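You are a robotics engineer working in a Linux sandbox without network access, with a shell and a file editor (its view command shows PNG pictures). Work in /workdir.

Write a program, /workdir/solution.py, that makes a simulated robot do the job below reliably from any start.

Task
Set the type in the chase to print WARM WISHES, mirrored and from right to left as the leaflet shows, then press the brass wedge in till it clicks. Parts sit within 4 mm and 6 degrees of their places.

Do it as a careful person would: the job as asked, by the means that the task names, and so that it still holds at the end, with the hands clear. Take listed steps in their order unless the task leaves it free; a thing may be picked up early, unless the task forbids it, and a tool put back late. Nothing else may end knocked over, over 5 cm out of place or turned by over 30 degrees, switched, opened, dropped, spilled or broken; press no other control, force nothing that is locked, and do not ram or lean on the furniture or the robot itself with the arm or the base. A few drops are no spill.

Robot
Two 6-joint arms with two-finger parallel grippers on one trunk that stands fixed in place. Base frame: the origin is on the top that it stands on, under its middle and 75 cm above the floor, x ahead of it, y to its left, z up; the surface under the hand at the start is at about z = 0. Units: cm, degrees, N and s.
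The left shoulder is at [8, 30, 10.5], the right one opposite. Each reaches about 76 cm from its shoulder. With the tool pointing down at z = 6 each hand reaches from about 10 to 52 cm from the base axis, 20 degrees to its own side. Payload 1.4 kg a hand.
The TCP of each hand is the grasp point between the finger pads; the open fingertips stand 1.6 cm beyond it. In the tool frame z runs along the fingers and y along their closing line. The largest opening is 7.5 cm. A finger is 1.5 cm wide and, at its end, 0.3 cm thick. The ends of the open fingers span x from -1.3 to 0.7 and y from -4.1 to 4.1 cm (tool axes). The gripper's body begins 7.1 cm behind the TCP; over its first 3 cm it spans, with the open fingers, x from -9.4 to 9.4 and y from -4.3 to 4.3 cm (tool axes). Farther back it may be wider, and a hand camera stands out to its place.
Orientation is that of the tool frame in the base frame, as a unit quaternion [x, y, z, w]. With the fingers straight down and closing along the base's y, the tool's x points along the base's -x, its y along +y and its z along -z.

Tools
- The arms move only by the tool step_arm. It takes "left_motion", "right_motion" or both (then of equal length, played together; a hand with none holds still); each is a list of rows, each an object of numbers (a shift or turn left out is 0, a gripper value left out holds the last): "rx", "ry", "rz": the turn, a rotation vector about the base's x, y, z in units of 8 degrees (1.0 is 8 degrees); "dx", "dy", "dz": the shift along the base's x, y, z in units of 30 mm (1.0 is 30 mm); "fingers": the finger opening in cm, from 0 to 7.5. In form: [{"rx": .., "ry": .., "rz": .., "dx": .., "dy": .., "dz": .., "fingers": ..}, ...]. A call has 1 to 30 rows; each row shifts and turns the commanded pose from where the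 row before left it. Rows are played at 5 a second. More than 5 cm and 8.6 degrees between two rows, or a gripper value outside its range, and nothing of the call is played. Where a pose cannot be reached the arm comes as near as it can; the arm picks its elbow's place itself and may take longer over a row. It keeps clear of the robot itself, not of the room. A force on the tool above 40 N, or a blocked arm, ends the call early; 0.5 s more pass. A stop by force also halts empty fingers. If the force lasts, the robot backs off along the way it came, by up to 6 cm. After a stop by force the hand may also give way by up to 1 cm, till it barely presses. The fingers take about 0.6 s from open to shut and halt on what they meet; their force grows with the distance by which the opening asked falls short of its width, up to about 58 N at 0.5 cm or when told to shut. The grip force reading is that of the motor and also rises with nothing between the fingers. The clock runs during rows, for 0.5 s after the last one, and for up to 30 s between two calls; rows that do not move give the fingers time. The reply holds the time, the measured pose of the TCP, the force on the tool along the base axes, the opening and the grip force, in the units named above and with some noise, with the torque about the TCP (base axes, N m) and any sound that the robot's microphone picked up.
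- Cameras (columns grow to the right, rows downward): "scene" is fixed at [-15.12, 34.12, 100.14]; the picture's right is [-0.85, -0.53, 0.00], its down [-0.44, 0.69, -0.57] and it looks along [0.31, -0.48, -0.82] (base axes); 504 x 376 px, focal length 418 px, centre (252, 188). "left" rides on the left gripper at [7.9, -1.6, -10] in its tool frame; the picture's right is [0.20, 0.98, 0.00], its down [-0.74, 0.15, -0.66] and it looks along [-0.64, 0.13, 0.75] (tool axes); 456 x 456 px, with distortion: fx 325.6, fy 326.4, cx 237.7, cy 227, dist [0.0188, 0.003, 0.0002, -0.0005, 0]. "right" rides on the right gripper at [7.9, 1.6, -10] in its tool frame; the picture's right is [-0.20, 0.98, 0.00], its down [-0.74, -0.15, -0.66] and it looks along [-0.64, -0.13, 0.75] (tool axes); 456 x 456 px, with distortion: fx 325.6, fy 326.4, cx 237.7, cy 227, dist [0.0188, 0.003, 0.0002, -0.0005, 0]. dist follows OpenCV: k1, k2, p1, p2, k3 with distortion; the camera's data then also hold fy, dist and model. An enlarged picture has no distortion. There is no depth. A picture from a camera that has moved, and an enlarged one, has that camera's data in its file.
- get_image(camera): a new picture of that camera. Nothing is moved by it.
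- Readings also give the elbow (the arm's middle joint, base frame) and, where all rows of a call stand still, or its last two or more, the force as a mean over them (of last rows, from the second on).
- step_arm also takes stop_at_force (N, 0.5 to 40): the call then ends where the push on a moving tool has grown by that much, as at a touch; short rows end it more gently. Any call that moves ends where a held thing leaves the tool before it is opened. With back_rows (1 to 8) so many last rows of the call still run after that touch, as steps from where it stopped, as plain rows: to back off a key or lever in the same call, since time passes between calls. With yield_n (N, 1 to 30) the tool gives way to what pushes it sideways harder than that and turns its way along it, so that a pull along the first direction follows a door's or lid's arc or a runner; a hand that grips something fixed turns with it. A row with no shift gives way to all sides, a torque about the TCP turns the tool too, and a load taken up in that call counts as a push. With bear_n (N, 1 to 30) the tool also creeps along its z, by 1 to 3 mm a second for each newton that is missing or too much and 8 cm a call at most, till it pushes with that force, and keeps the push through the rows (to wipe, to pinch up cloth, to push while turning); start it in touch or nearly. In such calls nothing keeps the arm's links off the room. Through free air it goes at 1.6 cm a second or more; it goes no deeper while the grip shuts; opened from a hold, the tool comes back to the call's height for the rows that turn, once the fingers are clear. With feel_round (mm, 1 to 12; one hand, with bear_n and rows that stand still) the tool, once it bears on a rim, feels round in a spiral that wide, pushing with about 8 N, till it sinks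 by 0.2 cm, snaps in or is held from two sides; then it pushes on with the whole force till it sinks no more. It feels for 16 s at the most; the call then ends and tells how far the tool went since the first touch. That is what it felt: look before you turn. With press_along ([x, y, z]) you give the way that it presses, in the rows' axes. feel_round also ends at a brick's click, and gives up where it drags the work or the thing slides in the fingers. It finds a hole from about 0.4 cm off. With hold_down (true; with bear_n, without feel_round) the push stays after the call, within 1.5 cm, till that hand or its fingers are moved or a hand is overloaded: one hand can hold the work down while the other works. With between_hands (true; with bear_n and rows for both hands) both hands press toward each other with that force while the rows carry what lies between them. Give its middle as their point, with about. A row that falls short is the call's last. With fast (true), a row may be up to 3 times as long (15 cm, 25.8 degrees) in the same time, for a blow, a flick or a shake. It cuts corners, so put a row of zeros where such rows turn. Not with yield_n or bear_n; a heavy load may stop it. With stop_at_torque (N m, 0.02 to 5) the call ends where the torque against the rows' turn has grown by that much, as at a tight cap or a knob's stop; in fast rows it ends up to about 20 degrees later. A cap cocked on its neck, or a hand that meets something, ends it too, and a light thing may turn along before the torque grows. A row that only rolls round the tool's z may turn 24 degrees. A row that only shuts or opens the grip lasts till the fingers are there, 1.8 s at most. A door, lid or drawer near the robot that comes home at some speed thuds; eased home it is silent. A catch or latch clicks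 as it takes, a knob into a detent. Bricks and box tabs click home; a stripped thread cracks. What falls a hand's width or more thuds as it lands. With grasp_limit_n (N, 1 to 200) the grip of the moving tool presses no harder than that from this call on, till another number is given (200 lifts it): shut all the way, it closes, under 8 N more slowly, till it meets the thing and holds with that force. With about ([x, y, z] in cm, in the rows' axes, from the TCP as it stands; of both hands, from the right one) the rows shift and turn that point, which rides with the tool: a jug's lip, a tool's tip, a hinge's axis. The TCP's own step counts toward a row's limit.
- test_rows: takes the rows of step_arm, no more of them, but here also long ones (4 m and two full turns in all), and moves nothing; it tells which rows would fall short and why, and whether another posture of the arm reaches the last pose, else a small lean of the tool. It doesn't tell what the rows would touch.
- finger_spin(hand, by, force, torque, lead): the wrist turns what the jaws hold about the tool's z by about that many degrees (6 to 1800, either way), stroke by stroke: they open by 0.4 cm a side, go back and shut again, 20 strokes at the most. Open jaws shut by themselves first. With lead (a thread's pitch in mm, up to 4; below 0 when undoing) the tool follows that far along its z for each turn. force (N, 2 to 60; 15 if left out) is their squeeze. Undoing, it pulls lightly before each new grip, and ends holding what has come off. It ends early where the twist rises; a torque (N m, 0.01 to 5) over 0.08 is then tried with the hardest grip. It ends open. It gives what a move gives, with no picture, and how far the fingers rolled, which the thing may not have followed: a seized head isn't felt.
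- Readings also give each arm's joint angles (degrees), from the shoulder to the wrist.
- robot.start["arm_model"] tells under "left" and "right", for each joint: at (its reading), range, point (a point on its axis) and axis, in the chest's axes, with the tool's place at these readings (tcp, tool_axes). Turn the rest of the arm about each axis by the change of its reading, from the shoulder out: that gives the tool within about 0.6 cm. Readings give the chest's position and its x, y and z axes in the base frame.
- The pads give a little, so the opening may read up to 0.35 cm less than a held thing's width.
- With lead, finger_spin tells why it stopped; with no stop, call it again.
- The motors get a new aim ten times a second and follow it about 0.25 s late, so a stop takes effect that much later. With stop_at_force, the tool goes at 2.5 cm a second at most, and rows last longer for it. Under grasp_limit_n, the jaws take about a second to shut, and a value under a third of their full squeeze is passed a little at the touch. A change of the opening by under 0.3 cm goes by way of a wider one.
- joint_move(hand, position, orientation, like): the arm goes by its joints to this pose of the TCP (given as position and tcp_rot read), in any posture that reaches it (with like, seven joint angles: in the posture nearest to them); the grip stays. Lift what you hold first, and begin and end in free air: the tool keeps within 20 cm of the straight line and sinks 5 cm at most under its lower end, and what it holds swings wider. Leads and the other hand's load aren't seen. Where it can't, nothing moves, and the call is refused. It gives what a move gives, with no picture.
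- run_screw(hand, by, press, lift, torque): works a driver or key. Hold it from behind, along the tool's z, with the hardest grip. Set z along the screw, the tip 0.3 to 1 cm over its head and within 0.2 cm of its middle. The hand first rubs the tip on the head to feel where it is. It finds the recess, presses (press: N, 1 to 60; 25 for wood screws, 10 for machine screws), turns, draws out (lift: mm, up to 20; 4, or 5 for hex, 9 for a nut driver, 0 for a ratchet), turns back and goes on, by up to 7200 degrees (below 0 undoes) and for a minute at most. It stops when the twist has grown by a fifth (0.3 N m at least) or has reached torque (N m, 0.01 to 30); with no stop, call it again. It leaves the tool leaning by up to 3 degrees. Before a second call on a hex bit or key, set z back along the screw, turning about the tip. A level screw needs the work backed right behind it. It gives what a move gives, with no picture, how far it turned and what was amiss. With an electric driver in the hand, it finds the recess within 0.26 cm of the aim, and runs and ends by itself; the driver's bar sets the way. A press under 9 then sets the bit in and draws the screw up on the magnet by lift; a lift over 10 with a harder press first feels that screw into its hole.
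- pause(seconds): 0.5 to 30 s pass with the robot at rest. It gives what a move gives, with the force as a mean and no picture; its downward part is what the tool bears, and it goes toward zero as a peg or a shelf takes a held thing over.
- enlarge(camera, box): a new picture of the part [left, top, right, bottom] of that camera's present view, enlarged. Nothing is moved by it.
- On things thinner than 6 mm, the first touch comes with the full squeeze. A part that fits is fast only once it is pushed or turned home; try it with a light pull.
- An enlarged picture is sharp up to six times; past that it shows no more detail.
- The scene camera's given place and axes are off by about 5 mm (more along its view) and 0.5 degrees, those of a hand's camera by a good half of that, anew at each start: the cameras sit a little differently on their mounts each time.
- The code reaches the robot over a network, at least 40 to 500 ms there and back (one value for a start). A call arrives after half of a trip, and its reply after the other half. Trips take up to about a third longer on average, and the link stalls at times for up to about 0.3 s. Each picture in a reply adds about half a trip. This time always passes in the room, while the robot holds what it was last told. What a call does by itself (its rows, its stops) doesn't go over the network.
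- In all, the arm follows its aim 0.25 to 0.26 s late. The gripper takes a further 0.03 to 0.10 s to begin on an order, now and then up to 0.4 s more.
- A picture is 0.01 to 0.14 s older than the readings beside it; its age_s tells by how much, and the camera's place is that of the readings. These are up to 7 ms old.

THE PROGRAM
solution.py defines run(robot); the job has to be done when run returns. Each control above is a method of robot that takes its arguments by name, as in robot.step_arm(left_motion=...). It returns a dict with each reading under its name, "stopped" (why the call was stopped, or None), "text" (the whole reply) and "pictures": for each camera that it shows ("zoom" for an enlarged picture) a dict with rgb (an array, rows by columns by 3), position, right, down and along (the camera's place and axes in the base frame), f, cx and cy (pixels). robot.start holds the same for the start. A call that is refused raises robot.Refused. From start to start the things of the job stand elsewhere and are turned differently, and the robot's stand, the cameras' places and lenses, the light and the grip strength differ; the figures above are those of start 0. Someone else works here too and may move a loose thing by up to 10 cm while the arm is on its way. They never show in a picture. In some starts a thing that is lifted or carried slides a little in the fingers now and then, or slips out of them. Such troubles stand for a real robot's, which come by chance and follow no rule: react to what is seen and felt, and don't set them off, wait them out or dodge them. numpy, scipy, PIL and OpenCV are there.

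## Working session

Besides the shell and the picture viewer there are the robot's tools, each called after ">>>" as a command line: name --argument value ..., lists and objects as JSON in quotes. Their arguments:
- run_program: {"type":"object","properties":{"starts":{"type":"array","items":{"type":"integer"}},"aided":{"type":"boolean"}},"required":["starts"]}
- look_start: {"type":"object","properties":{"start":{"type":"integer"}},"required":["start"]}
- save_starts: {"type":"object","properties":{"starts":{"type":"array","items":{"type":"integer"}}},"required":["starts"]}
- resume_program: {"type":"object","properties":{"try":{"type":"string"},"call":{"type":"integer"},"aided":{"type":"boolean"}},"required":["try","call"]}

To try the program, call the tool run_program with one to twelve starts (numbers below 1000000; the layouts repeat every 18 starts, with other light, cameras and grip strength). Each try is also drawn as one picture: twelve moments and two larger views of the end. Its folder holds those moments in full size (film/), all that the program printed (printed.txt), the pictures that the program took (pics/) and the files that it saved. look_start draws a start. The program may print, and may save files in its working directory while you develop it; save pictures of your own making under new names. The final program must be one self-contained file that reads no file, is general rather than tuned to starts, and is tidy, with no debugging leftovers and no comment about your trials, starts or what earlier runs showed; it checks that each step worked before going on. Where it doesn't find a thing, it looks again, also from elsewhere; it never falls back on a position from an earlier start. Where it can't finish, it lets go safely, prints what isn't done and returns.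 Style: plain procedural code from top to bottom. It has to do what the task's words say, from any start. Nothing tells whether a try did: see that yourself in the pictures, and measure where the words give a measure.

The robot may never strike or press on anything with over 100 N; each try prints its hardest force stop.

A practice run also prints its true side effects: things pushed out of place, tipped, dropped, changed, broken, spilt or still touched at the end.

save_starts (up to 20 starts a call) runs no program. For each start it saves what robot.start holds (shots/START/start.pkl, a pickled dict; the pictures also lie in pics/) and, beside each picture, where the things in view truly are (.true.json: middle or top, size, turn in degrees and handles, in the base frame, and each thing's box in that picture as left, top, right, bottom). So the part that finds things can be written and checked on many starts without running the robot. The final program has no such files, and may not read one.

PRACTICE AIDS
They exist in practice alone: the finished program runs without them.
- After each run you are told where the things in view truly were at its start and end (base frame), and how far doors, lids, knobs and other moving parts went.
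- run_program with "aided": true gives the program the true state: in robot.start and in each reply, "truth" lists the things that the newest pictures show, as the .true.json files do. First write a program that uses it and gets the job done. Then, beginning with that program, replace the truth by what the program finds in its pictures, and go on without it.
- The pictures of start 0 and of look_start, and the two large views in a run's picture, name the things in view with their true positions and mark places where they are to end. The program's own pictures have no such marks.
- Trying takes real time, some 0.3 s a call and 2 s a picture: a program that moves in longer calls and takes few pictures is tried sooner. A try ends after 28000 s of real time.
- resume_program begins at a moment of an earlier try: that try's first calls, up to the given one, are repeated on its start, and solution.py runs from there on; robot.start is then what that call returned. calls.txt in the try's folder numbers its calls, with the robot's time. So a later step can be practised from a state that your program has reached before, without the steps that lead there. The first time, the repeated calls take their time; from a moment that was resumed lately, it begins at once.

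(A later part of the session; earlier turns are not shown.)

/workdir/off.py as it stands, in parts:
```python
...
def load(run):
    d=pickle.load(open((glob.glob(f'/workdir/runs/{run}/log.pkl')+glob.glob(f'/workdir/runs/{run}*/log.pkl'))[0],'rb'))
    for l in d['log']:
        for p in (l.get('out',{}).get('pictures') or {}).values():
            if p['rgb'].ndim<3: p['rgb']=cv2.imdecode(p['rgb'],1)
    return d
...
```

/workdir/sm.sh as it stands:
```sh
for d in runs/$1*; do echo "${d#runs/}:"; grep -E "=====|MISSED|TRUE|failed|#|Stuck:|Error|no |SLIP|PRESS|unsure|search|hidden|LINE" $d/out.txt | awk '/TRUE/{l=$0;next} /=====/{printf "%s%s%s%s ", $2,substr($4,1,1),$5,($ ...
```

```bash
cd /workdir && cat src/c_view.py; cat ed.py; ls runs | tail -20; ls -la runs/020_start5 | head -20; df -h /workdir | tail -1
```

```text
# ---------------------------------------------------------------- pictures

def project(view, points):
    local = (np.asarray(points) - view["pose"][:3, 3]) @ view["pose"][:3, :3]
    return np.clip(local[..., :2] / np.maximum(local[..., 2:], 0.01) * view["f"] + view["centre"], -9999, 9999)


def sample(view, layer, points):
    """A layer of the picture where a grid of points appears in it; 0 outside the picture."""
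    return cv2.remap(view[layer], project(view, points).astype(np.float32), None, cv2.INTER_LINEAR)


def eye_of(view):
    return view["pose"][:3, 3]


def scale_at(view, point):
    """Pixels to the cm."""
    return view["f"] / max((point - eye_of(view)) @ view["pose"][:3, 2], 1.0)


def finger_corners(width, side):
    profile = ((0.75, TIP + 0.15, 0.4), (-0.8, TIP + 0.15, 0.4), (0.8, -5.5, 2.6), (-9.4, -5.5, 2.6))
    return np.array([(x, side * (width / 2 + y), z) for x, z, thick in profile for y in (-0.08, thick)])


def tool_in(job, view):
    """The true pose of the tool whose camera took a picture."""
    return view["pose"] @ inverse(job[view["camera"]]["lens"])


def clear_of_robot(job, view, fingers=(1, -1)):
    """A layer that is 0 where the robot is in the picture and 1 elsewhere."""
    clear = np.ones(view["tone"].shape[:2], np.float32)
    balls = [MAST_BALLS]
    for hand in HANDS:
        balls.append(np.column_stack(balls_now(job, hand))[:10 if hand == view["camera"] else None])
        if hand == view["camera"]:
            palm = np.array(list(product((1.2, -9.4), (-6.5, 6.5), (-6.7, -7))))
            for corners in [palm] + [finger_corners(opening(job, hand), side) for side in fingers]:
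                pixels = project(view, carry(tool_in(job, view), corners))
                cv2.fillConvexPoly(clear, cv2.convexHull(pixels.astype(np.int32)), 0)
    for ball in np.vstack(balls):
        if (ball[:3] - eye_of(view)) @ view["pose"][:3, 2] > ball[3]:
            middle = project(view, ball[:3]).astype(int).tolist()
            cv2.circle(clear, middle, int(ball[3] * scale_at(view, ball[:3])), 0, -1)
    return clear


def placed_camera(job, view):
    """Where the camera truly was for a picture, as far as the arm's errors are known by now."""
    if view["camera"] == "scene":
        return view["read"]
    arm = job[view["camera"]]
    return correction(arm, view["joints"]) @ view["read"] @ inverse(arm["given_lens"]) @ arm["lens"]


def view_of(job, camera, picture):
    """A picture with its camera's data. Its tone holds the log of red, and how warm and how yellow each pixel is."""
    logs = cv2.GaussianBlur(np.log(picture["rgb"].astype(np.float32) + 12), (0, 0), 0.8)
    view = {"camera": camera, "read": camera_of(picture), "f": picture["f"],
            "centre": np.array([picture["cx"], picture["cy"]]) - 0.5,
            "joints": None if camera == "scene" else read_joints(job, camera),
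            "tone": logs @ np.float32([[1, 1, -0.6], [0, 0, 1], [0, -1, -0.4]])}
    view["pose"] = placed_camera(job, view)
    view["clear"] = clear_of_robot(job, view)
    return view


def look(job, camera, point=None, span=None):
    """Take a picture without distortion: the whole view, or one that is span cm wide around a point."""
    lens = job["robot"].start["pictures"][camera]
    size = np.array(lens["rgb"].shape[1::-1])
    middle, half = size / 2, size / 2
    if point is not None:
        pose = camera_of(lens) if camera == "scene" else true_pose(job, camera) @ job[camera]["lens"]
        whole = {"pose": pose, "f": lens["f"], "centre": (lens["cx"], lens["cy"])}
        half = half * np.clip(span * scale_at(whole, point) / size.min(), 1 / 6, 1)
        middle = np.clip(project(whole, point), half, size - half)
    box = np.r_[middle - half, middle + half].astype(int).tolist()
    return view_of(job, camera, job["robot"].enlarge(camera=camera, box=box)["pictures"]["zoom"])


def viewpoints(job, hand, point, distance, slant=15.0, toward=None):
    """Tool poses that have point in the free half of the hand's picture, with their costs, best first.

    The camera should be about this far away, look this many degrees off the vertical, and look along toward.
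    """
    arm = job[hand]
    yaw, lean, ahead, stretch = np.array(list(product(
        range(0, 360, 20), (-25, -12, 0, 15, 30, 45), (20, 32), (0.8, 1, 1.25, 1.6)))).T
    poses = spin(Z, yaw) @ spin(Y, 180 - lean)
    sight = (poses @ arm["lens"] @ spin(X, 41 - ahead))[:, :3, 2]
    eyes = point - sight * (distance * stretch)[:, None]
    poses[:, :3, 3] = eyes - poses[:, :3, :3] @ arm["lens"][:3, 3]
    joints, spare = joints_for(arm, poses)
    cost = (np.abs(np.degrees(np.arccos(-sight[:, 2])) - slant) / 15 + 4 * np.abs(np.log(stretch))
            + np.abs(joints - true_joints(job, hand)).max(1) / 120 + np.abs(lean) / 60)
    if toward is not None:
        cost += 3 * (1 - unit(sight[:, :2]) @ toward[:2])
    good = np.flatnonzero(spare > 4)
    if len(good):
        rays = point + np.linspace(0.1, 0.8, 8)[:, None] * (eyes[good] - point)[:, None]
        own, radii = outline(arm, joints[good], WIDE_OPEN)
        hidden = np.minimum(gap_between(rays, np.zeros(8), own[:, :10], radii[:10]),
                            gap_between(rays, np.zeros(8), MAST_BALLS[:, :3], MAST_BALLS[:, 3]))
        gaps = cruise_gap(job, hand, joints[good], False)
        cost[good] += np.clip(2 - hidden, 0, 4) * 2 + np.clip(3.5 - gaps, 0, 4) / 4
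        good = good[gaps > 1.2]
    return [(cost[index], hand, poses[index]) for index in good[np.argsort(cost[good])]]


def aim(job, hands, point, distance, **wishes):
    """Bring one of these hands' cameras to bear on a point. Returns that hand, or None."""
    options = [option for hand in hands for option in viewpoints(job, hand, point, distance, **wishes)[:3]]
    for _, hand, pose in sorted(options, key=lambda option: option[0]):
        make_way(job, hand, pose)
        if travel(job, hand, pose, None if job[hand]["held"] else WIDE_OPEN):
            return hand
    return None


def sub(f,a,b,n=1):
    s=open('/workdir/src/'+f).read(); assert s.count(a)>=1,(f,a); assert n!=1 or s.count(a)==1,(f,a,s.count(a)); open('/workdir/src/'+f,'w').write(s.replace(a,b))
def cut(f,start,end,new):
    s=open('/workdir/src/'+f).read(); i=s.index(start); j=s.index(end,i+1) if end else len(s); open('/workdir/src/'+f,'w').write(s[:i]+new+s[j:])
019_start15
019_start2
019_start3
019_start4
019_start7
020_start1
020_start10
020_start12
020_start13
020_start14
020_start16
020_start2
020_start3
020_start4
020_start5
020_start6
020_start8
021_start2
021_start6
022_start6
total 1396
drwxr-xr-x  2 agent agent    4096 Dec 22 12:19 .
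drwxr-xr-x 58 agent agent    4096 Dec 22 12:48 ..
-rw-r--r--  1 agent agent   18211 Jan  1  1970 calls.txt
-rw-r--r--  1 agent agent 1227971 Jan  1  1970 film.png
-rw-r--r--  1 agent agent   62473 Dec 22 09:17 out.txt
-rw-r--r--  1 agent agent      57 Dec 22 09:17 printed.txt
-rw-r--r--  1 agent agent   98910 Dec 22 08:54 solution.py
/dev/vda        252G  2.2G   79G   3% /
```

```bash
cd /workdir && sh sm.sh 020 | grep -v ^TRUE | cut -c1-420; ls runs/020*/log.pkl; grep -n -B12 -A3 "# 81 " runs/020_start14/out.txt | cut -c1-200; sed -n 78,83p runs/020_start14/calls.txt | cut -c1-250
```

```text
020_start1:
Wr0 Ar0 Rl26 Mr14 s*l26 ssWr36>put Wr14 Ir14 Sr0>put Sr0 Hr14 Er0>put Er0 Sr0>put Sr0 wedgel26 { PRESS 10 [ 0.13 -0.87 -1.62 -2.72 -0.47 0.39] []} SNAP { PRESS 14 [ 0.01 0.01 -0.7 -1. -0.77 0.34] ['heard: snap']} 
020_start10:
Wr-24 Ar0>put Ar0 Rr-12 Mr0 *r14 Wl14>put Wr0 Il26 { # 350 step_arm stopped in row 1 (left hand): the force on the tool passed its limit at 40 N (the readings are} Sr36 Hr36 { no room to set it} SET { # 414 step_arm stopped in row 14 (right hand): the force on the tool changed by as much as was asked; the com} 
020_start12:
Wr0>put Wr0 Ar0 Rr0>put Rr0 Ml43 { no room to set it} SET { # 203 step_arm stopped in row 13 (left hand): the force on the tool changed by as much as was asked; the comm} 
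020_start13:
Wr0>put Wr-31 MISS Ar-12>put Ar-24 Rr-12 Mr14 *r14 uWr-24>put bHOVER PICK bWr-12>put bHOVER PICK bWr-31>put HOVER PICK bWr-12>put bHOVER PICK bWr-24>put bWr0 Ir0 Sr0 Hr0 Er0 Sr26>put Sr0 wedger26 { PRESS 10 [ 1.91 -1.19 -2.3 -3.19 -5.22 0.46] []} { PRESS 14 [ 2.7 -1.45 -3.19 -3.24 -6.97 1.16] []} SNAP { PRESS 20 [-0.03 -0.06 -0.58 -0.99 -1.18 -0.17] ['heard: snap']} 
020_start14:
Wr26 Ar43>put HOVER PICK Ar-24>put { # 81 step_arm stopped in row 2 (right hand): the force on the tool passed its limit at 51 N (the readings are} HOVER PICK Ar-24>put Ar0 Rl0 uuuususussMr43>put Ml0 *l0 Wl0 Il-12>put Il0 Sr-12 Hl14 Er-12>put El14 Sr0>put Sr14 wedgel14 MISS MISS { # 678 step_arm stopped in row 1 (left hand): the force on the tool passed its limit at 40 N (the readings are} { PRESS 10 [-0.18 -0.18 -1.
020_start16:
Wr-24 Ar0 uRl36 usssMr26>put HOVER PICK bMr-12>put Mr0 *l14 Wr0 PICK uusWr0 Ir0 Sr-12 HOVER PICK Sr0 Hr-12 Er14 Sr0>put Sr0 wedger14 SNAP { PRESS 10 [-0.05 0.09 -0.66 0.55 -0.23 -0.62] ['heard: snap']} 
020_start2:
sWr26>put Wr14 Ar0 Rl0>put Rr0 Mr14 *r0 PICK *r0 Wr0 Ir26 bbbbbMISS bbbbbbbMISS bbbbbbbMISS bbbbbbbMISS SET uuIr0 Sr-12 Hr14 uuuEl-31>put uEr0 bMISS bbMISS Sr0>put Sr0 bbbbbMISS bbbbbMISS wedger0 bbMISS bbMISS MISS SNAP { PRESS 10 [-0. 0.03 -0.57 0.23 -0.12 0.23] ['heard: snap']} 
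020_start3:
Wr14 Al36 PICK Ar14 { no room to set it} SET Ar0 uuuuRl26>put uuusuuussususussssssuuussssussssssssuuuussssssusuuuuuussssuuusssRr0 PICK ssRr14 PICK Rl26 PICK sssRr26 PICK ssRr43 PICK Rl43 PICK Rr0 Mr0 bHOVER PICK bMr-24 bbHOVER PICK bbMr-12 bHOVER PICK Mr14 bHOVER PICK bMr-12 bHOVER PICK Mr0>put bHOVER PICK sssssMr-31>put bHOVER PICK bMr14>put bHOVER PICK Mr-31>put Mr0 *l26 Wr0 Ir0 Sr-31>put Sr0 Hr14 El14 Sr0 wedgel14
020_start4:
Wr0 Ar14 sRl43 { no room to set it} SET { # 123 step_arm stopped in row 15 (left hand): the force on the tool changed by as much as was asked; the comm} 
020_start5:
Wl0>put Wr0 SET Wr0 SET Wr0 MISS SET Wr0>put Wr0 Ar26>put Ar0 Rr0 Mr0 *r-12 bbMISS MISS uuuusssssbbsWr43>put Wr0 bbMISS Ir0 Sr0 Hr0>put Hr0 Er0 Sr0 MISS wedger0 { PRESS 10 [ 0.07 0.17 0.06 0.2 -0.31 0.16] []} { PRESS 14 [ 0.09 0.19 -0.1 0.71 -0.26 -0.41] []} { PRESS 20 [-0.17 -1.06 -1.88 -3.57 0.06 -0.13] []} { PRESS 25 [-0.02 0.23 -0.48 0.91 -0.34 -0.67] []} 
020_start6:
Wr14 Ar-24>put bbbHOVER PICK Ar-12 bbbHOVER PICK bbuusbbbAr0>put HOVER PICK bbbAr-12>put bbbHOVER PICK Ar0 bHOVER PICK bbsbbAr-24>put bbbbHOVER PICK Ar0>put bHOVER PICK bbsbbAr-12>put HOVER PICK Ar0>put bHOVER PICK bbsbbAr-12>put bHOVER PICK bAr0>put bbbHOVER PICK bbAr0>put Ar0 Rl14 Mr43>put Mr0 *l14 Wl0>put Wr0 Il26 Sl26 Hl0 Er0>put El0 Sr0>put Sl0 wedger26 { PRESS 10 [ 0.82 2.19 -2.24 5.56 -2.2 0.71] []} SNAP { PRE
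020_start8:
Wl0>put Wr0 Ar26 Rr0 Mr-24 *r26 HOVER PICK *r43 HOVER PICK *l0>put u*r0 Wr0 Ir0 Sr0>put Sr0 Hr0>put Hr0 Er-12 bHOVER PICK El26 { # 474 step_arm None ["left hand out of reach, approached as far as the arm can: row 7 (row 7: the arm can't t} Sr14 wedger0 SNAP { PRESS 10 [ 0.07 0.05 -0.58 0.16 -0.16 -0.1 ] ['heard: snap']} 
runs/020_start12/log.pkl
runs/020_start4/log.pkl
38-   load sight 0.81 body 0.83 ink 0.38 score 3.52 [-0.11 -0.05 -0.02  0.66  2.18  0.13] False
39-   chase 0.2 sight 0.26 body 0.76 ink 0.00 score 15.49 [ 0.05  0.02  0.14  0.14  0.16 -0.18]
40-      final [ 0.01 -0.13  0.05 -0.62  0.16 -0.15] [2. 3. 1.]
41-   chase 0.4 sight 0.20 body 0.66 ink 0.00 score 7.72 [ 0.23  0.15 -0.18 -0.59 -0.44  0.35]
42-   seat sight 1.00 body 0.90 ink 0.67 score 11.73 [-0.34 -0.04  0.12 -0.71  1.14 -0.1 ]
43-TRUE chase [21.5, 2.3, 0.9] 168.0:  W(9.6,-0.0,2.0,y0,t0)
44-   examine A [ 27.67 -43.34   1.09] 11.169019502987144 10.64649326088963
45-   examine A [ 27.67 -43.34   1.09] 11.169019502987144 10.64649326088963
46-===== A 69 right 43 LOOSE cam 1.0 face 0 [ 27.38 -43.66   1.32] (array([28.5, -9. ]), 0) 112
47-   hover failed [-1.41 -1.58 -0.83 -0.69  2.7  -6.88]
48-   pick failed
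49-===== A 79 right -24 LOOSE cam -1.0 face 0 [ 27.85 -43.6    1.19] (array([28.5, -9. ]), 0) 133
50:   # 81 step_arm stopped in row 2 (right hand): the force on the tool passed its limit at 51 N (the readings are from after the stop); the commanded pose is now the measured one []
51-   hover failed [-0.75 -0.3  -1.51  5.22 -0.16 -3.79]
52-   pick failed
53-===== A 84 right -24 LOOSE cam -1.0 face 0 [ 28.06 -43.54   1.19] (array([28.5, -9. ]), 0) 142
78 133.5 s enlarge
79 134.4 s enlarge
80 138.8 s step_arm
81 139.9 s step_arm
82 141.6 s step_arm
83 141.8 s enlarge
```

View /workdir/runs/020_start14/film.png

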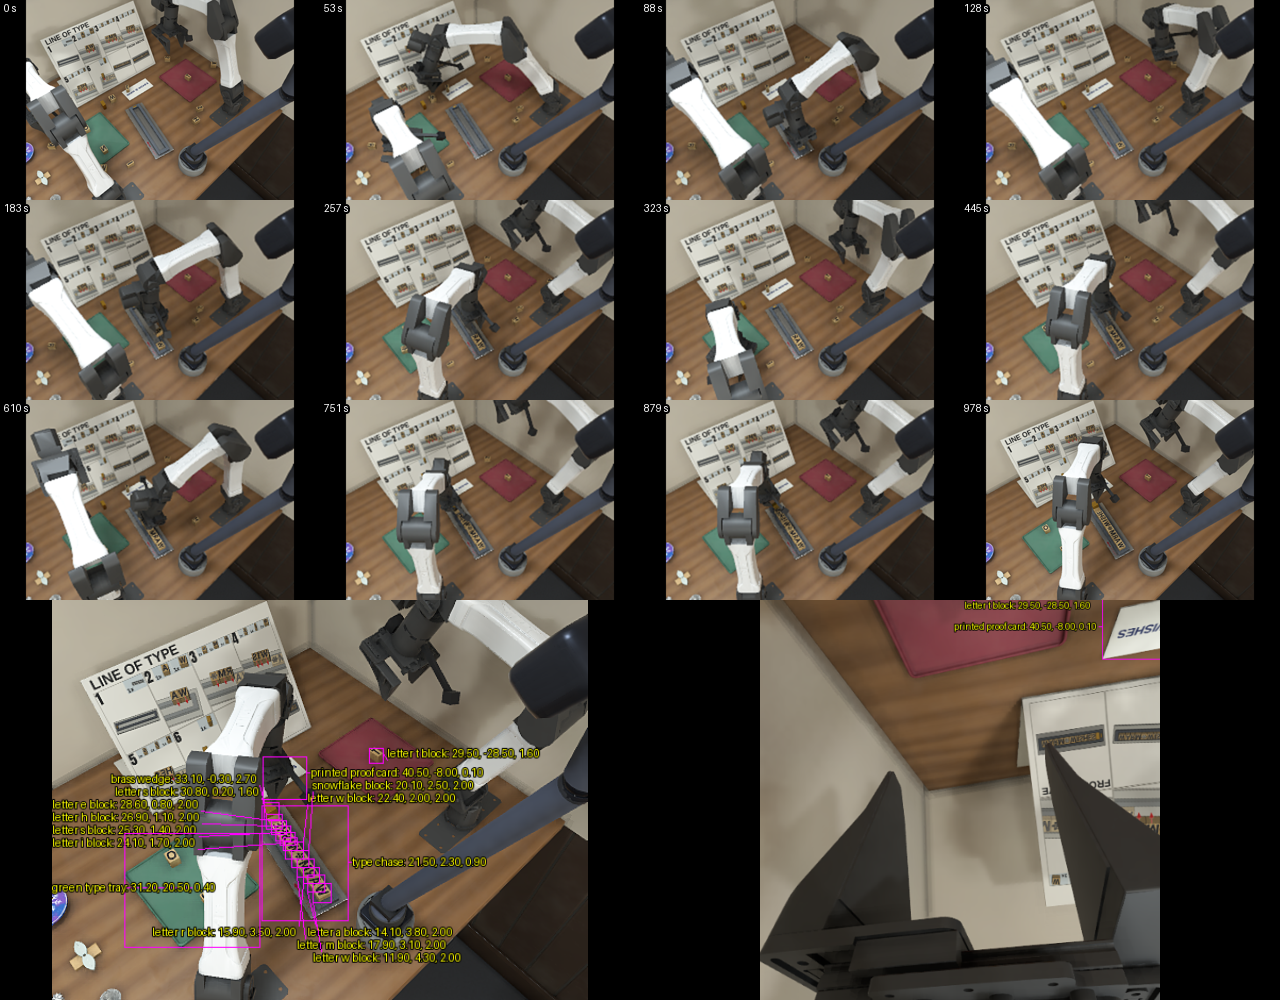

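```bash
cd /workdir && grep -B9 -A5 "# 350 " runs/020_start10/out.txt | cut -c1-130; echo; grep -n -m1 -A42 "===== W.*True" runs/020_start5/out.txt | cut -c1-125
```

```text
   load sight 0.60 body 0.74 ink 0.00 score 2.59 [ 0.03 -0.02 -0.02  0.26  0.43 -0.2 ] False
   chase 0.2 sight 0.43 body 0.59 ink 0.00 score 9.03 [ 0.08 -0.06 -0.06 -0.05  0.3  -0.22]
      steer [-0.52 -0.12  0.06 -0.68  0.67  0.85] [-6. 10.  6.]
      steer [-0.47 -0.12  0.07 -0.48  0.53  0.4 ] [-2.  9. 10.]
      steer [-0.41 -0.13  0.06 -0.37  0.54  0.53] [-4. 13. 13.]
      steer [-0.36 -0.15  0.06 -0.42  0.45  0.42] [-4. 16. 13.]
   load sight 0.60 body 0.67 ink 0.00 score 1.92 [ 0.02 -0.03  0.02  0.34  0.59 -0.32] False
   chase 0.2 sight 0.43 body 0.59 ink 0.00 score 9.06 [ 0.04 -0.09  0.01 -0.08 -0.11 -0.1 ]
      final [-0.4  -0.07  0.34 -0.48  0.72  0.57] [-4. 16. 13.]
   # 350 step_arm stopped in row 1 (left hand): the force on the tool passed its limit at 40 N (the readings are from after the st
   chase 0.4 sight 0.53 body 0.65 ink 0.40 score 14.23 [-0.5   0.25 -0.04  1.05  0.1   0.61]
   seat sight 1.00 body 0.75 ink 0.64 score 5.41 [-0.09  0.01  0.08  0.43 -1.08  0.21]
TRUE chase [26.5, -3.8, 0.9] -87.0:  W(-0.9,0.0,2.0,y0,t0) A(7.6,0.0,2.0,y0,t0) R(5.8,-0.0,2.0,y0,t0) M(3.8,-0.1,2.0,y-1,t0) *(1.5
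   examine S [ 47.04 -31.36   1.09] 9.745126184756831 10.32626863182605
   examine S [35.19 -1.86  1.12] 8.735624381680479 9.535254557905395

10:===== W 34 right 0  cam -1.0 face 0 [11.89  3.49  1.62] True 55
11-   sight W sight 1.00 body 0.86 ink 0.83 like 0.87 score 13.29 tan 0.67 brass 0.00 [-0.91 -1.13 -0.29 -1.32 -0.56  3.36]
12-   sight W sight 1.00 body 0.79 ink 0.73 like 0.84 score 10.25 tan 0.66 brass 0.00 [-0.01  0.03  0.04  0.1  -0.03  0.18]
13-   at [ 0.02  0.06  0.05  0.15 -0.32 -0.16]
14-   closed 2.51 54.5
15-   load sight 0.78 body 0.82 ink 0.60 score 6.19 [-0.07  0.03 -0.06 -0.5   1.54 -0.05] False
16-   chase 2 sight 0.31 body 0.73 ink 0.00 score 14.07 [-0.71  1.05 -0.27 -0.23 -0.2   0.48]
17-   rolls [ 17. -17.  12. -12.] [37.15 23.03 35.96 25.99] [1.92 1.96 2.05 2.1 ]
18-      steer [ 0.13  0.45  1.19 17.29 -0.02  0.56] [4. 4. 2.]
19-      steer [-0.02 -0.21  0.05  0.03 -0.18 -0.02] [ 0. -0.  2.]
20-   load sight 0.78 body 0.76 ink 0.55 score 4.74 [-0.15  0.03 -0.04 -0.42 -0.29  0.17] False
21-   chase 0.25 sight 0.27 body 0.62 ink 0.00 score 8.41 [ 0.49 -0.17 -0.13 -0.52 -0.48 -0.41]
22-      steer [-0.39  0.04  1.24  0.47 -1.51  0.71] [ 0. -0.  2.]
23-      steer [-0.13 -0.01  0.11  0.15 -0.29 -0.21] [ 0. -0.  1.]
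24-      steer [-0.13 -0.09  0.93  0.15 -0.29 -0.21] [ 0. -0.  1.]
25-      steer [ 0.    0.    0.09 -0.52  0.01 -0.01] [ 0. -5.  1.]
26-      follow -0.42 [ 0.    0.    0.09 -0.52  0.01 -0.01] [ 0. -5.  1.]
27-      follow -0.29 [ 0.04 -0.15  0.06 -0.68 -0.02 -0.09] [ 1. -0.  2.]
28-      follow -0.07 [ 0.01 -0.21  0.05 -0.91  0.02 -0.26] [ 0.  0. -0.]
29-      follow 0.07 [ 0.04 -0.35  0.1  -1.24  0.03 -0.01] [2. 0. 2.]
30-      follow 0.04 [ 0.02 -0.64  0.17 -2.82  0.12  0.15] [-1.  1.  2.]
31-      follow 0.07 [-0.01 -0.61  0.19 -2.65  0.09  0.2 ] [-1. -0.  4.]
32-      follow 0.1 [-0.04 -0.58  0.03 -2.39 -0.19  0.18] [-2. -1.  3.]
33-      follow 0.08 [-0.06 -0.42 -0.04 -1.58 -0.18  0.15] [-2. -2.  5.]
34-   load sight 0.78 body 0.74 ink 0.60 score 5.13 [-0.13  0.01 -0.04 -0.45 -0.03 -0.3 ] False
35-   chase 0.25 sight 0.26 body 0.72 ink 0.00 score 12.26 [ 0.38  0.06  0.15  0.51 -0.36  0.25]
36-      led [-0.48 -0.09 -0.02 -1.1   0.52  0.38] [-2. -0.  4.]
37-      steer [-0.48 -0.09 -0.27 -1.1   0.52  0.38] [-2. -0.  4.]
38-      steer [-0.43 -0.01 -0.27 -0.02  1.41  0.39] [-2. -3.  2.]
39-      steer [-0.33  0.04 -0.27  0.25  1.02  0.15] [ 1.  2. -0.]
40-      steer [-1.5   0.04 -0.32  0.25  1.02  0.15] [ 1.  2. -0.]
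41-      steer [-0.76  0.13 -0.16  0.65  1.1  -0.25] [-1. -4. -1.]
42-      steer [-0.72  0.17 -0.13  0.16  1.39 -0.26] [-1. -6. -1.]
43-      steer [-0.68  0.21 -0.02 -0.17  1.52 -0.1 ] [ 0. -6. -1.]
44-   load sight 0.74 body 0.65 ink 0.66 score 4.57 [-0.16  0.01 -0.03 -0.58 -0.3  -0.13] False
45-   chase 0.2 sight 0.24 body 0.73 ink 0.00 score 12.34 [ 0.38  0.23 -0.03  0.2  -0.32  0.09]
46-      steer [-1.03 -0.03 -0.05 -0.23  1.57 -0.36] [ 0. -6. -1.]
47-      steer [-1.01 -0.03 -0.02  0.05  2.23 -0.04] [ -4. -12.  -4.]
48-      steer [-0.97  0.01 -0.   -0.02  2.15 -0.12] [ 1. -5. -0.]
49-      steer [-0.9   0.06 -0.   -0.09  1.9  -0.19] [ 2. -6.  1.]
50-   load sight 0.74 body 0.66 ink 0.63 score 4.34 [-0.15  0.02 -0.04 -0.61 -0.31 -0.1 ] False
51-   chase 0.2 sight 0.25 body 0.73 ink 0.00 score 12.63 [ 0.21  0.11 -0.06  0.1  -0.22  0.02]
52-      steer [-1.12 -0.04  0.04 -0.16  2.11 -0.25] [ 2. -6.  1.]
```

```bash
cd /workdir && sed -n '53,175p' runs/020_start5/out.txt | grep -vE "follow|load sight|steer" | cut -c1-135 | head -60; grep -m1 -o "TRUE.*" runs/020_start5/out.txt | cut -c1-200; python -c "
import json,glob
for f in glob.glob('shots/5/pics/*scene*.true.json')+glob.glob('shots/5/*scene*.true.json'):
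    d=json.load(open(f)); d=d['things'] if isinstance(d,dict) else d
    print([(t['name'],t['centre'],t['yaw']) for t in d if 'chase' in t['name']])"
```

```text
   chase 0.2 sight 0.25 body 0.74 ink 0.00 score 13.41 [ 0.11  0.03 -0.06  0.13 -0.2  -0.07]
      final [-1.1   0.01  0.26 -0.3   1.94 -0.15] [  0. -10.   3.]
   chase 0.4 sight 0.12 body 0.72 ink 0.00 score 3.65 [ 0.46 -0.18  0.27 -0.18  0.38  0.5 ]
   set failed
   examine W [18.81 -8.89  2.3 ] 8.748881827951973 13.193889811315524
===== W 84 right 0  cam -1.0 face 0 [18.6  -8.66  2.1 ] True 119
   sight W sight 0.88 body 0.84 ink 0.73 like 0.84 score 9.93 tan 0.68 brass 0.00 [-0.   -0.17  0.18 -2.6  -0.58 -0.81]
   sight W sight 0.88 body 0.79 ink 0.64 like 0.80 score 7.47 tan 0.68 brass 0.00 [-0.08  0.03  0.   -0.2  -0.99 -0.17]
   at [ 0.05  0.01  0.13  0.22  0.07 -0.04]
   closed 2.51 54.2
   chase 2 sight 0.34 body 0.78 ink 0.00 score 19.81 [ 0.26  0.24 -0.39 -0.11 -1.53 -0.11]
   rolls [ 17. -17.  12. -12.] [37.67 22.62 36.38 25.75] [2.4  2.45 2.53 2.59]
   chase 0.25 sight 0.27 body 0.65 ink 0.00 score 10.22 [ 0.29 -0.06  0.12 -0.67  0.24 -0.24]
   chase 0.25 sight 0.26 body 0.70 ink 0.00 score 11.15 [0.27 0.01 0.14 0.36 0.21 0.05]
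      led [-0.4  -0.03  0.07 -1.39 -0.46  0.73] [-2. -1.  3.]
   chase 0.2 sight 0.25 body 0.72 ink 0.00 score 11.95 [ 0.42  0.26 -0.01  0.15 -0.09  0.08]
   chase 0.2 sight 0.25 body 0.75 ink 0.00 score 13.74 [ 0.26  0.02 -0.07  0.07 -0.05  0.06]
   chase 0.2 sight 0.25 body 0.76 ink 0.00 score 14.27 [ 0.1   0.11 -0.04  0.13 -0.   -0.07]
      final [-0.94 -0.    0.31 -0.52  1.46 -0.23] [ 3. -4.  0.]
   chase 0.4 sight 0.16 body 0.58 ink 0.00 score 2.24 [ 0.5  -0.01  0.03 -0.5  -0.3   0.36]
   seat sight 0.68 body 0.26 ink 0.15 score -7.46 [-0.27 -0.06  0.03 -0.44  0.59  1.3 ]
   set failed
   examine W [18.75 -8.85  2.21] 11.001812797165053 13.191130109652631
===== W 133 right 0  cam -1.0 face 0 [18.64 -8.62  2.05] True 172
   sight W sight 0.90 body 0.82 ink 0.75 like 0.85 score 10.01 tan 0.67 brass 0.00 [ 0.01 -0.05  0.07 -1.   -0.61 -0.4 ]
   sight W sight 0.90 body 0.77 ink 0.65 like 0.80 score 7.57 tan 0.68 brass 0.00 [-0.01 -0.04  0.02 -0.36 -1.14 -0.21]
   at [ 0.04 -0.06 -0.1   0.07 -0.02  0.01]
   closed 2.51 53.9
   chase 2 sight 0.34 body 0.76 ink 0.00 score 18.10 [ 0.32  0.26 -0.29 -0.06 -1.68 -0.05]
   rolls [ 17. -17.  12. -12.] [36.72 21.73 35.44 24.85] [2.67 2.71 2.81 2.86]
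   chase 0.25 sight 0.27 body 0.66 ink 0.00 score 10.80 [ 0.23 -0.09  0.05 -0.64  0.12 -0.32]
   chase 0.25 sight 0.23 body 0.73 ink 0.00 score 12.43 [-0.29  0.08  0.04  0.32  0.12  0.14]
      led [ 0.09 -0.35  1.1  -1.76  0.18  0.41] [-3. -1. 14.]
   MISSED 17.0 [ 0.09 -0.35  1.1 ]
   chase 0.25 sight 0.27 body 0.66 ink 0.00 score 11.21 [ 0.35 -0.07 -0.03 -0.48  0.04 -0.12]
   chase 0.25 sight 0.27 body 0.69 ink 0.00 score 10.81 [ 0.34  0.03  0.12  0.58 -0.04  0.05]
      led [-0.45 -0.06  0.08 -1.02  0.58  0.47] [-4. -3.  4.]
   chase 0.2 sight 0.25 body 0.71 ink 0.00 score 11.85 [ 0.4   0.22 -0.02  0.24 -0.17  0.09]
   chase 0.2 sight 0.25 body 0.73 ink 0.00 score 13.00 [ 0.21  0.1  -0.08  0.11 -0.12 -0.02]
TRUE chase [17.5, -18.6, 0.9] 89.0:  W(9.8,-0.1,2.0,y0,t0)
[('type chase', [17.5, -18.7, 0.9], 89.0)]
```

```bash
cd /workdir && for s in 1 2 3 5 6 8 13 14 16; do echo -n "$s: "; awk '/===== wedge/{f=1} f&&/seat|PRESS/' runs/020_start$s/out.txt | head -3 | cut -c8-90 | tr -s ' ' | tr '\n' '|'; echo; done; cat runs/020*/out.txt | grep "seat sight" | awk '{print $5, $9}' | python -c "
import sys,numpy as np
a=np.loadtxt(sys.stdin); print(len(a), np.percentile(a[:,0],[2,5,10,25,50]), np.percentile(a[:,1],[2,5,10,25,50]))"
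```

```text
1:  sight 0.73 body 0.91 ink 0.00 score 6.63 [ 0.14 0.03 -0.17 0.41 -0.48 0.43]| sight 0.70 body 0.91 ink 0.00 score 6.32 [ 0.15 0.02 -0.18 0.38 -0.56 0.24]|S 10 [ 0.13 -0.87 -1.62 -2.72 -0.47 0.39] []|
2:  sight 0.81 body 0.85 ink 0.00 score 6.29 [ 0.14 -0.07 -0.19 -0.67 -2.16 -0.77]| sight 0.79 body 0.83 ink 0.00 score 5.83 [ 0.13 -0.06 -0.18 -0.4 -2.05 -0.73]|S 10 [-0. 0.03 -0.57 0.23 -0.12 0.23] ['heard: snap']|
3:  sight 0.70 body 0.91 ink 0.00 score 6.37 [ 0.13 0.02 -0.17 -0.09 -0.34 0.57]| sight 0.70 body 0.92 ink 0.00 score 6.40 [ 0.12 0.02 -0.18 -0.16 -0.25 0.45]|S 10 [-0.04 -0.11 -0.53 -0.75 -0.6 0.02] ['heard: snap']|
5:  sight 1.00 body 0.65 ink 0.00 score 3.41 [ 0.14 -0.05 0.18 -0.67 -0.02 0.29]| sight 1.00 body 0.67 ink 0.00 score 3.87 [ 0.14 -0.06 0.23 -0.85 -0.71 0.6 ]|S 10 [ 0.07 0.17 0.06 0.2 -0.31 0.16] []|
6:  sight 0.74 body 0.86 ink 0.00 score 5.95 [ 0.02 0.04 -0.08 0.67 -0.69 -1.34]| sight 0.74 body 0.88 ink 0.00 score 6.27 [ 0.03 0.04 -0.08 0.54 -0.61 -1.85]|S 10 [ 0.82 2.19 -2.24 5.56 -2.2 0.71] []|
8:  sight 0.77 body 0.96 ink 0.00 score 7.71 [-0.13 -0.01 -0.13 0.41 -0.84 0.08]| sight 0.77 body 0.96 ink 0.00 score 7.77 [-0.12 -0.01 -0.09 0.38 -0.71 0.01]|S 10 [ 0.07 0.05 -0.58 0.16 -0.16 -0.1 ] ['heard: snap']|
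13:  sight 0.60 body 0.91 ink 0.00 score 5.42 [-0.12 0.17 -0.28 1.03 -1.27 -1.4 ]| sight 0.60 body 0.91 ink 0.00 score 5.48 [-0.11 0.17 -0.27 1.06 -1.41 -1.39]|S 10 [ 1.91 -1.19 -2.3 -3.19 -5.22 0.46] []|
14:  sight 0.79 body 0.66 ink 0.00 score 2.84 [-0.06 -0.03 0.09 -0.39 -0.21 1.39]| sight 0.79 body 0.66 ink 0.00 score 2.86 [-0.03 -0.03 0.13 -0.46 -0.09 1.31]|S 10 [-0.18 -0.18 -1.99 -0.71 -0.21 -0.07] []|
16:  sight 0.75 body 0.91 ink 0.00 score 6.73 [-0.11 0.01 -0.09 -0.81 0.31 -1.34]| sight 0.75 body 0.91 ink 0.00 score 6.80 [-0.12 0.01 -0.09 -0.79 0.32 -1.31]|S 10 [-0.05 0.09 -0.66 0.55 -0.23 -0.62] ['heard: snap']|
226 [0.51   0.65   0.67   0.7725 0.85  ] [2.145 3.465 4.675 6.405 8.07 ]
```

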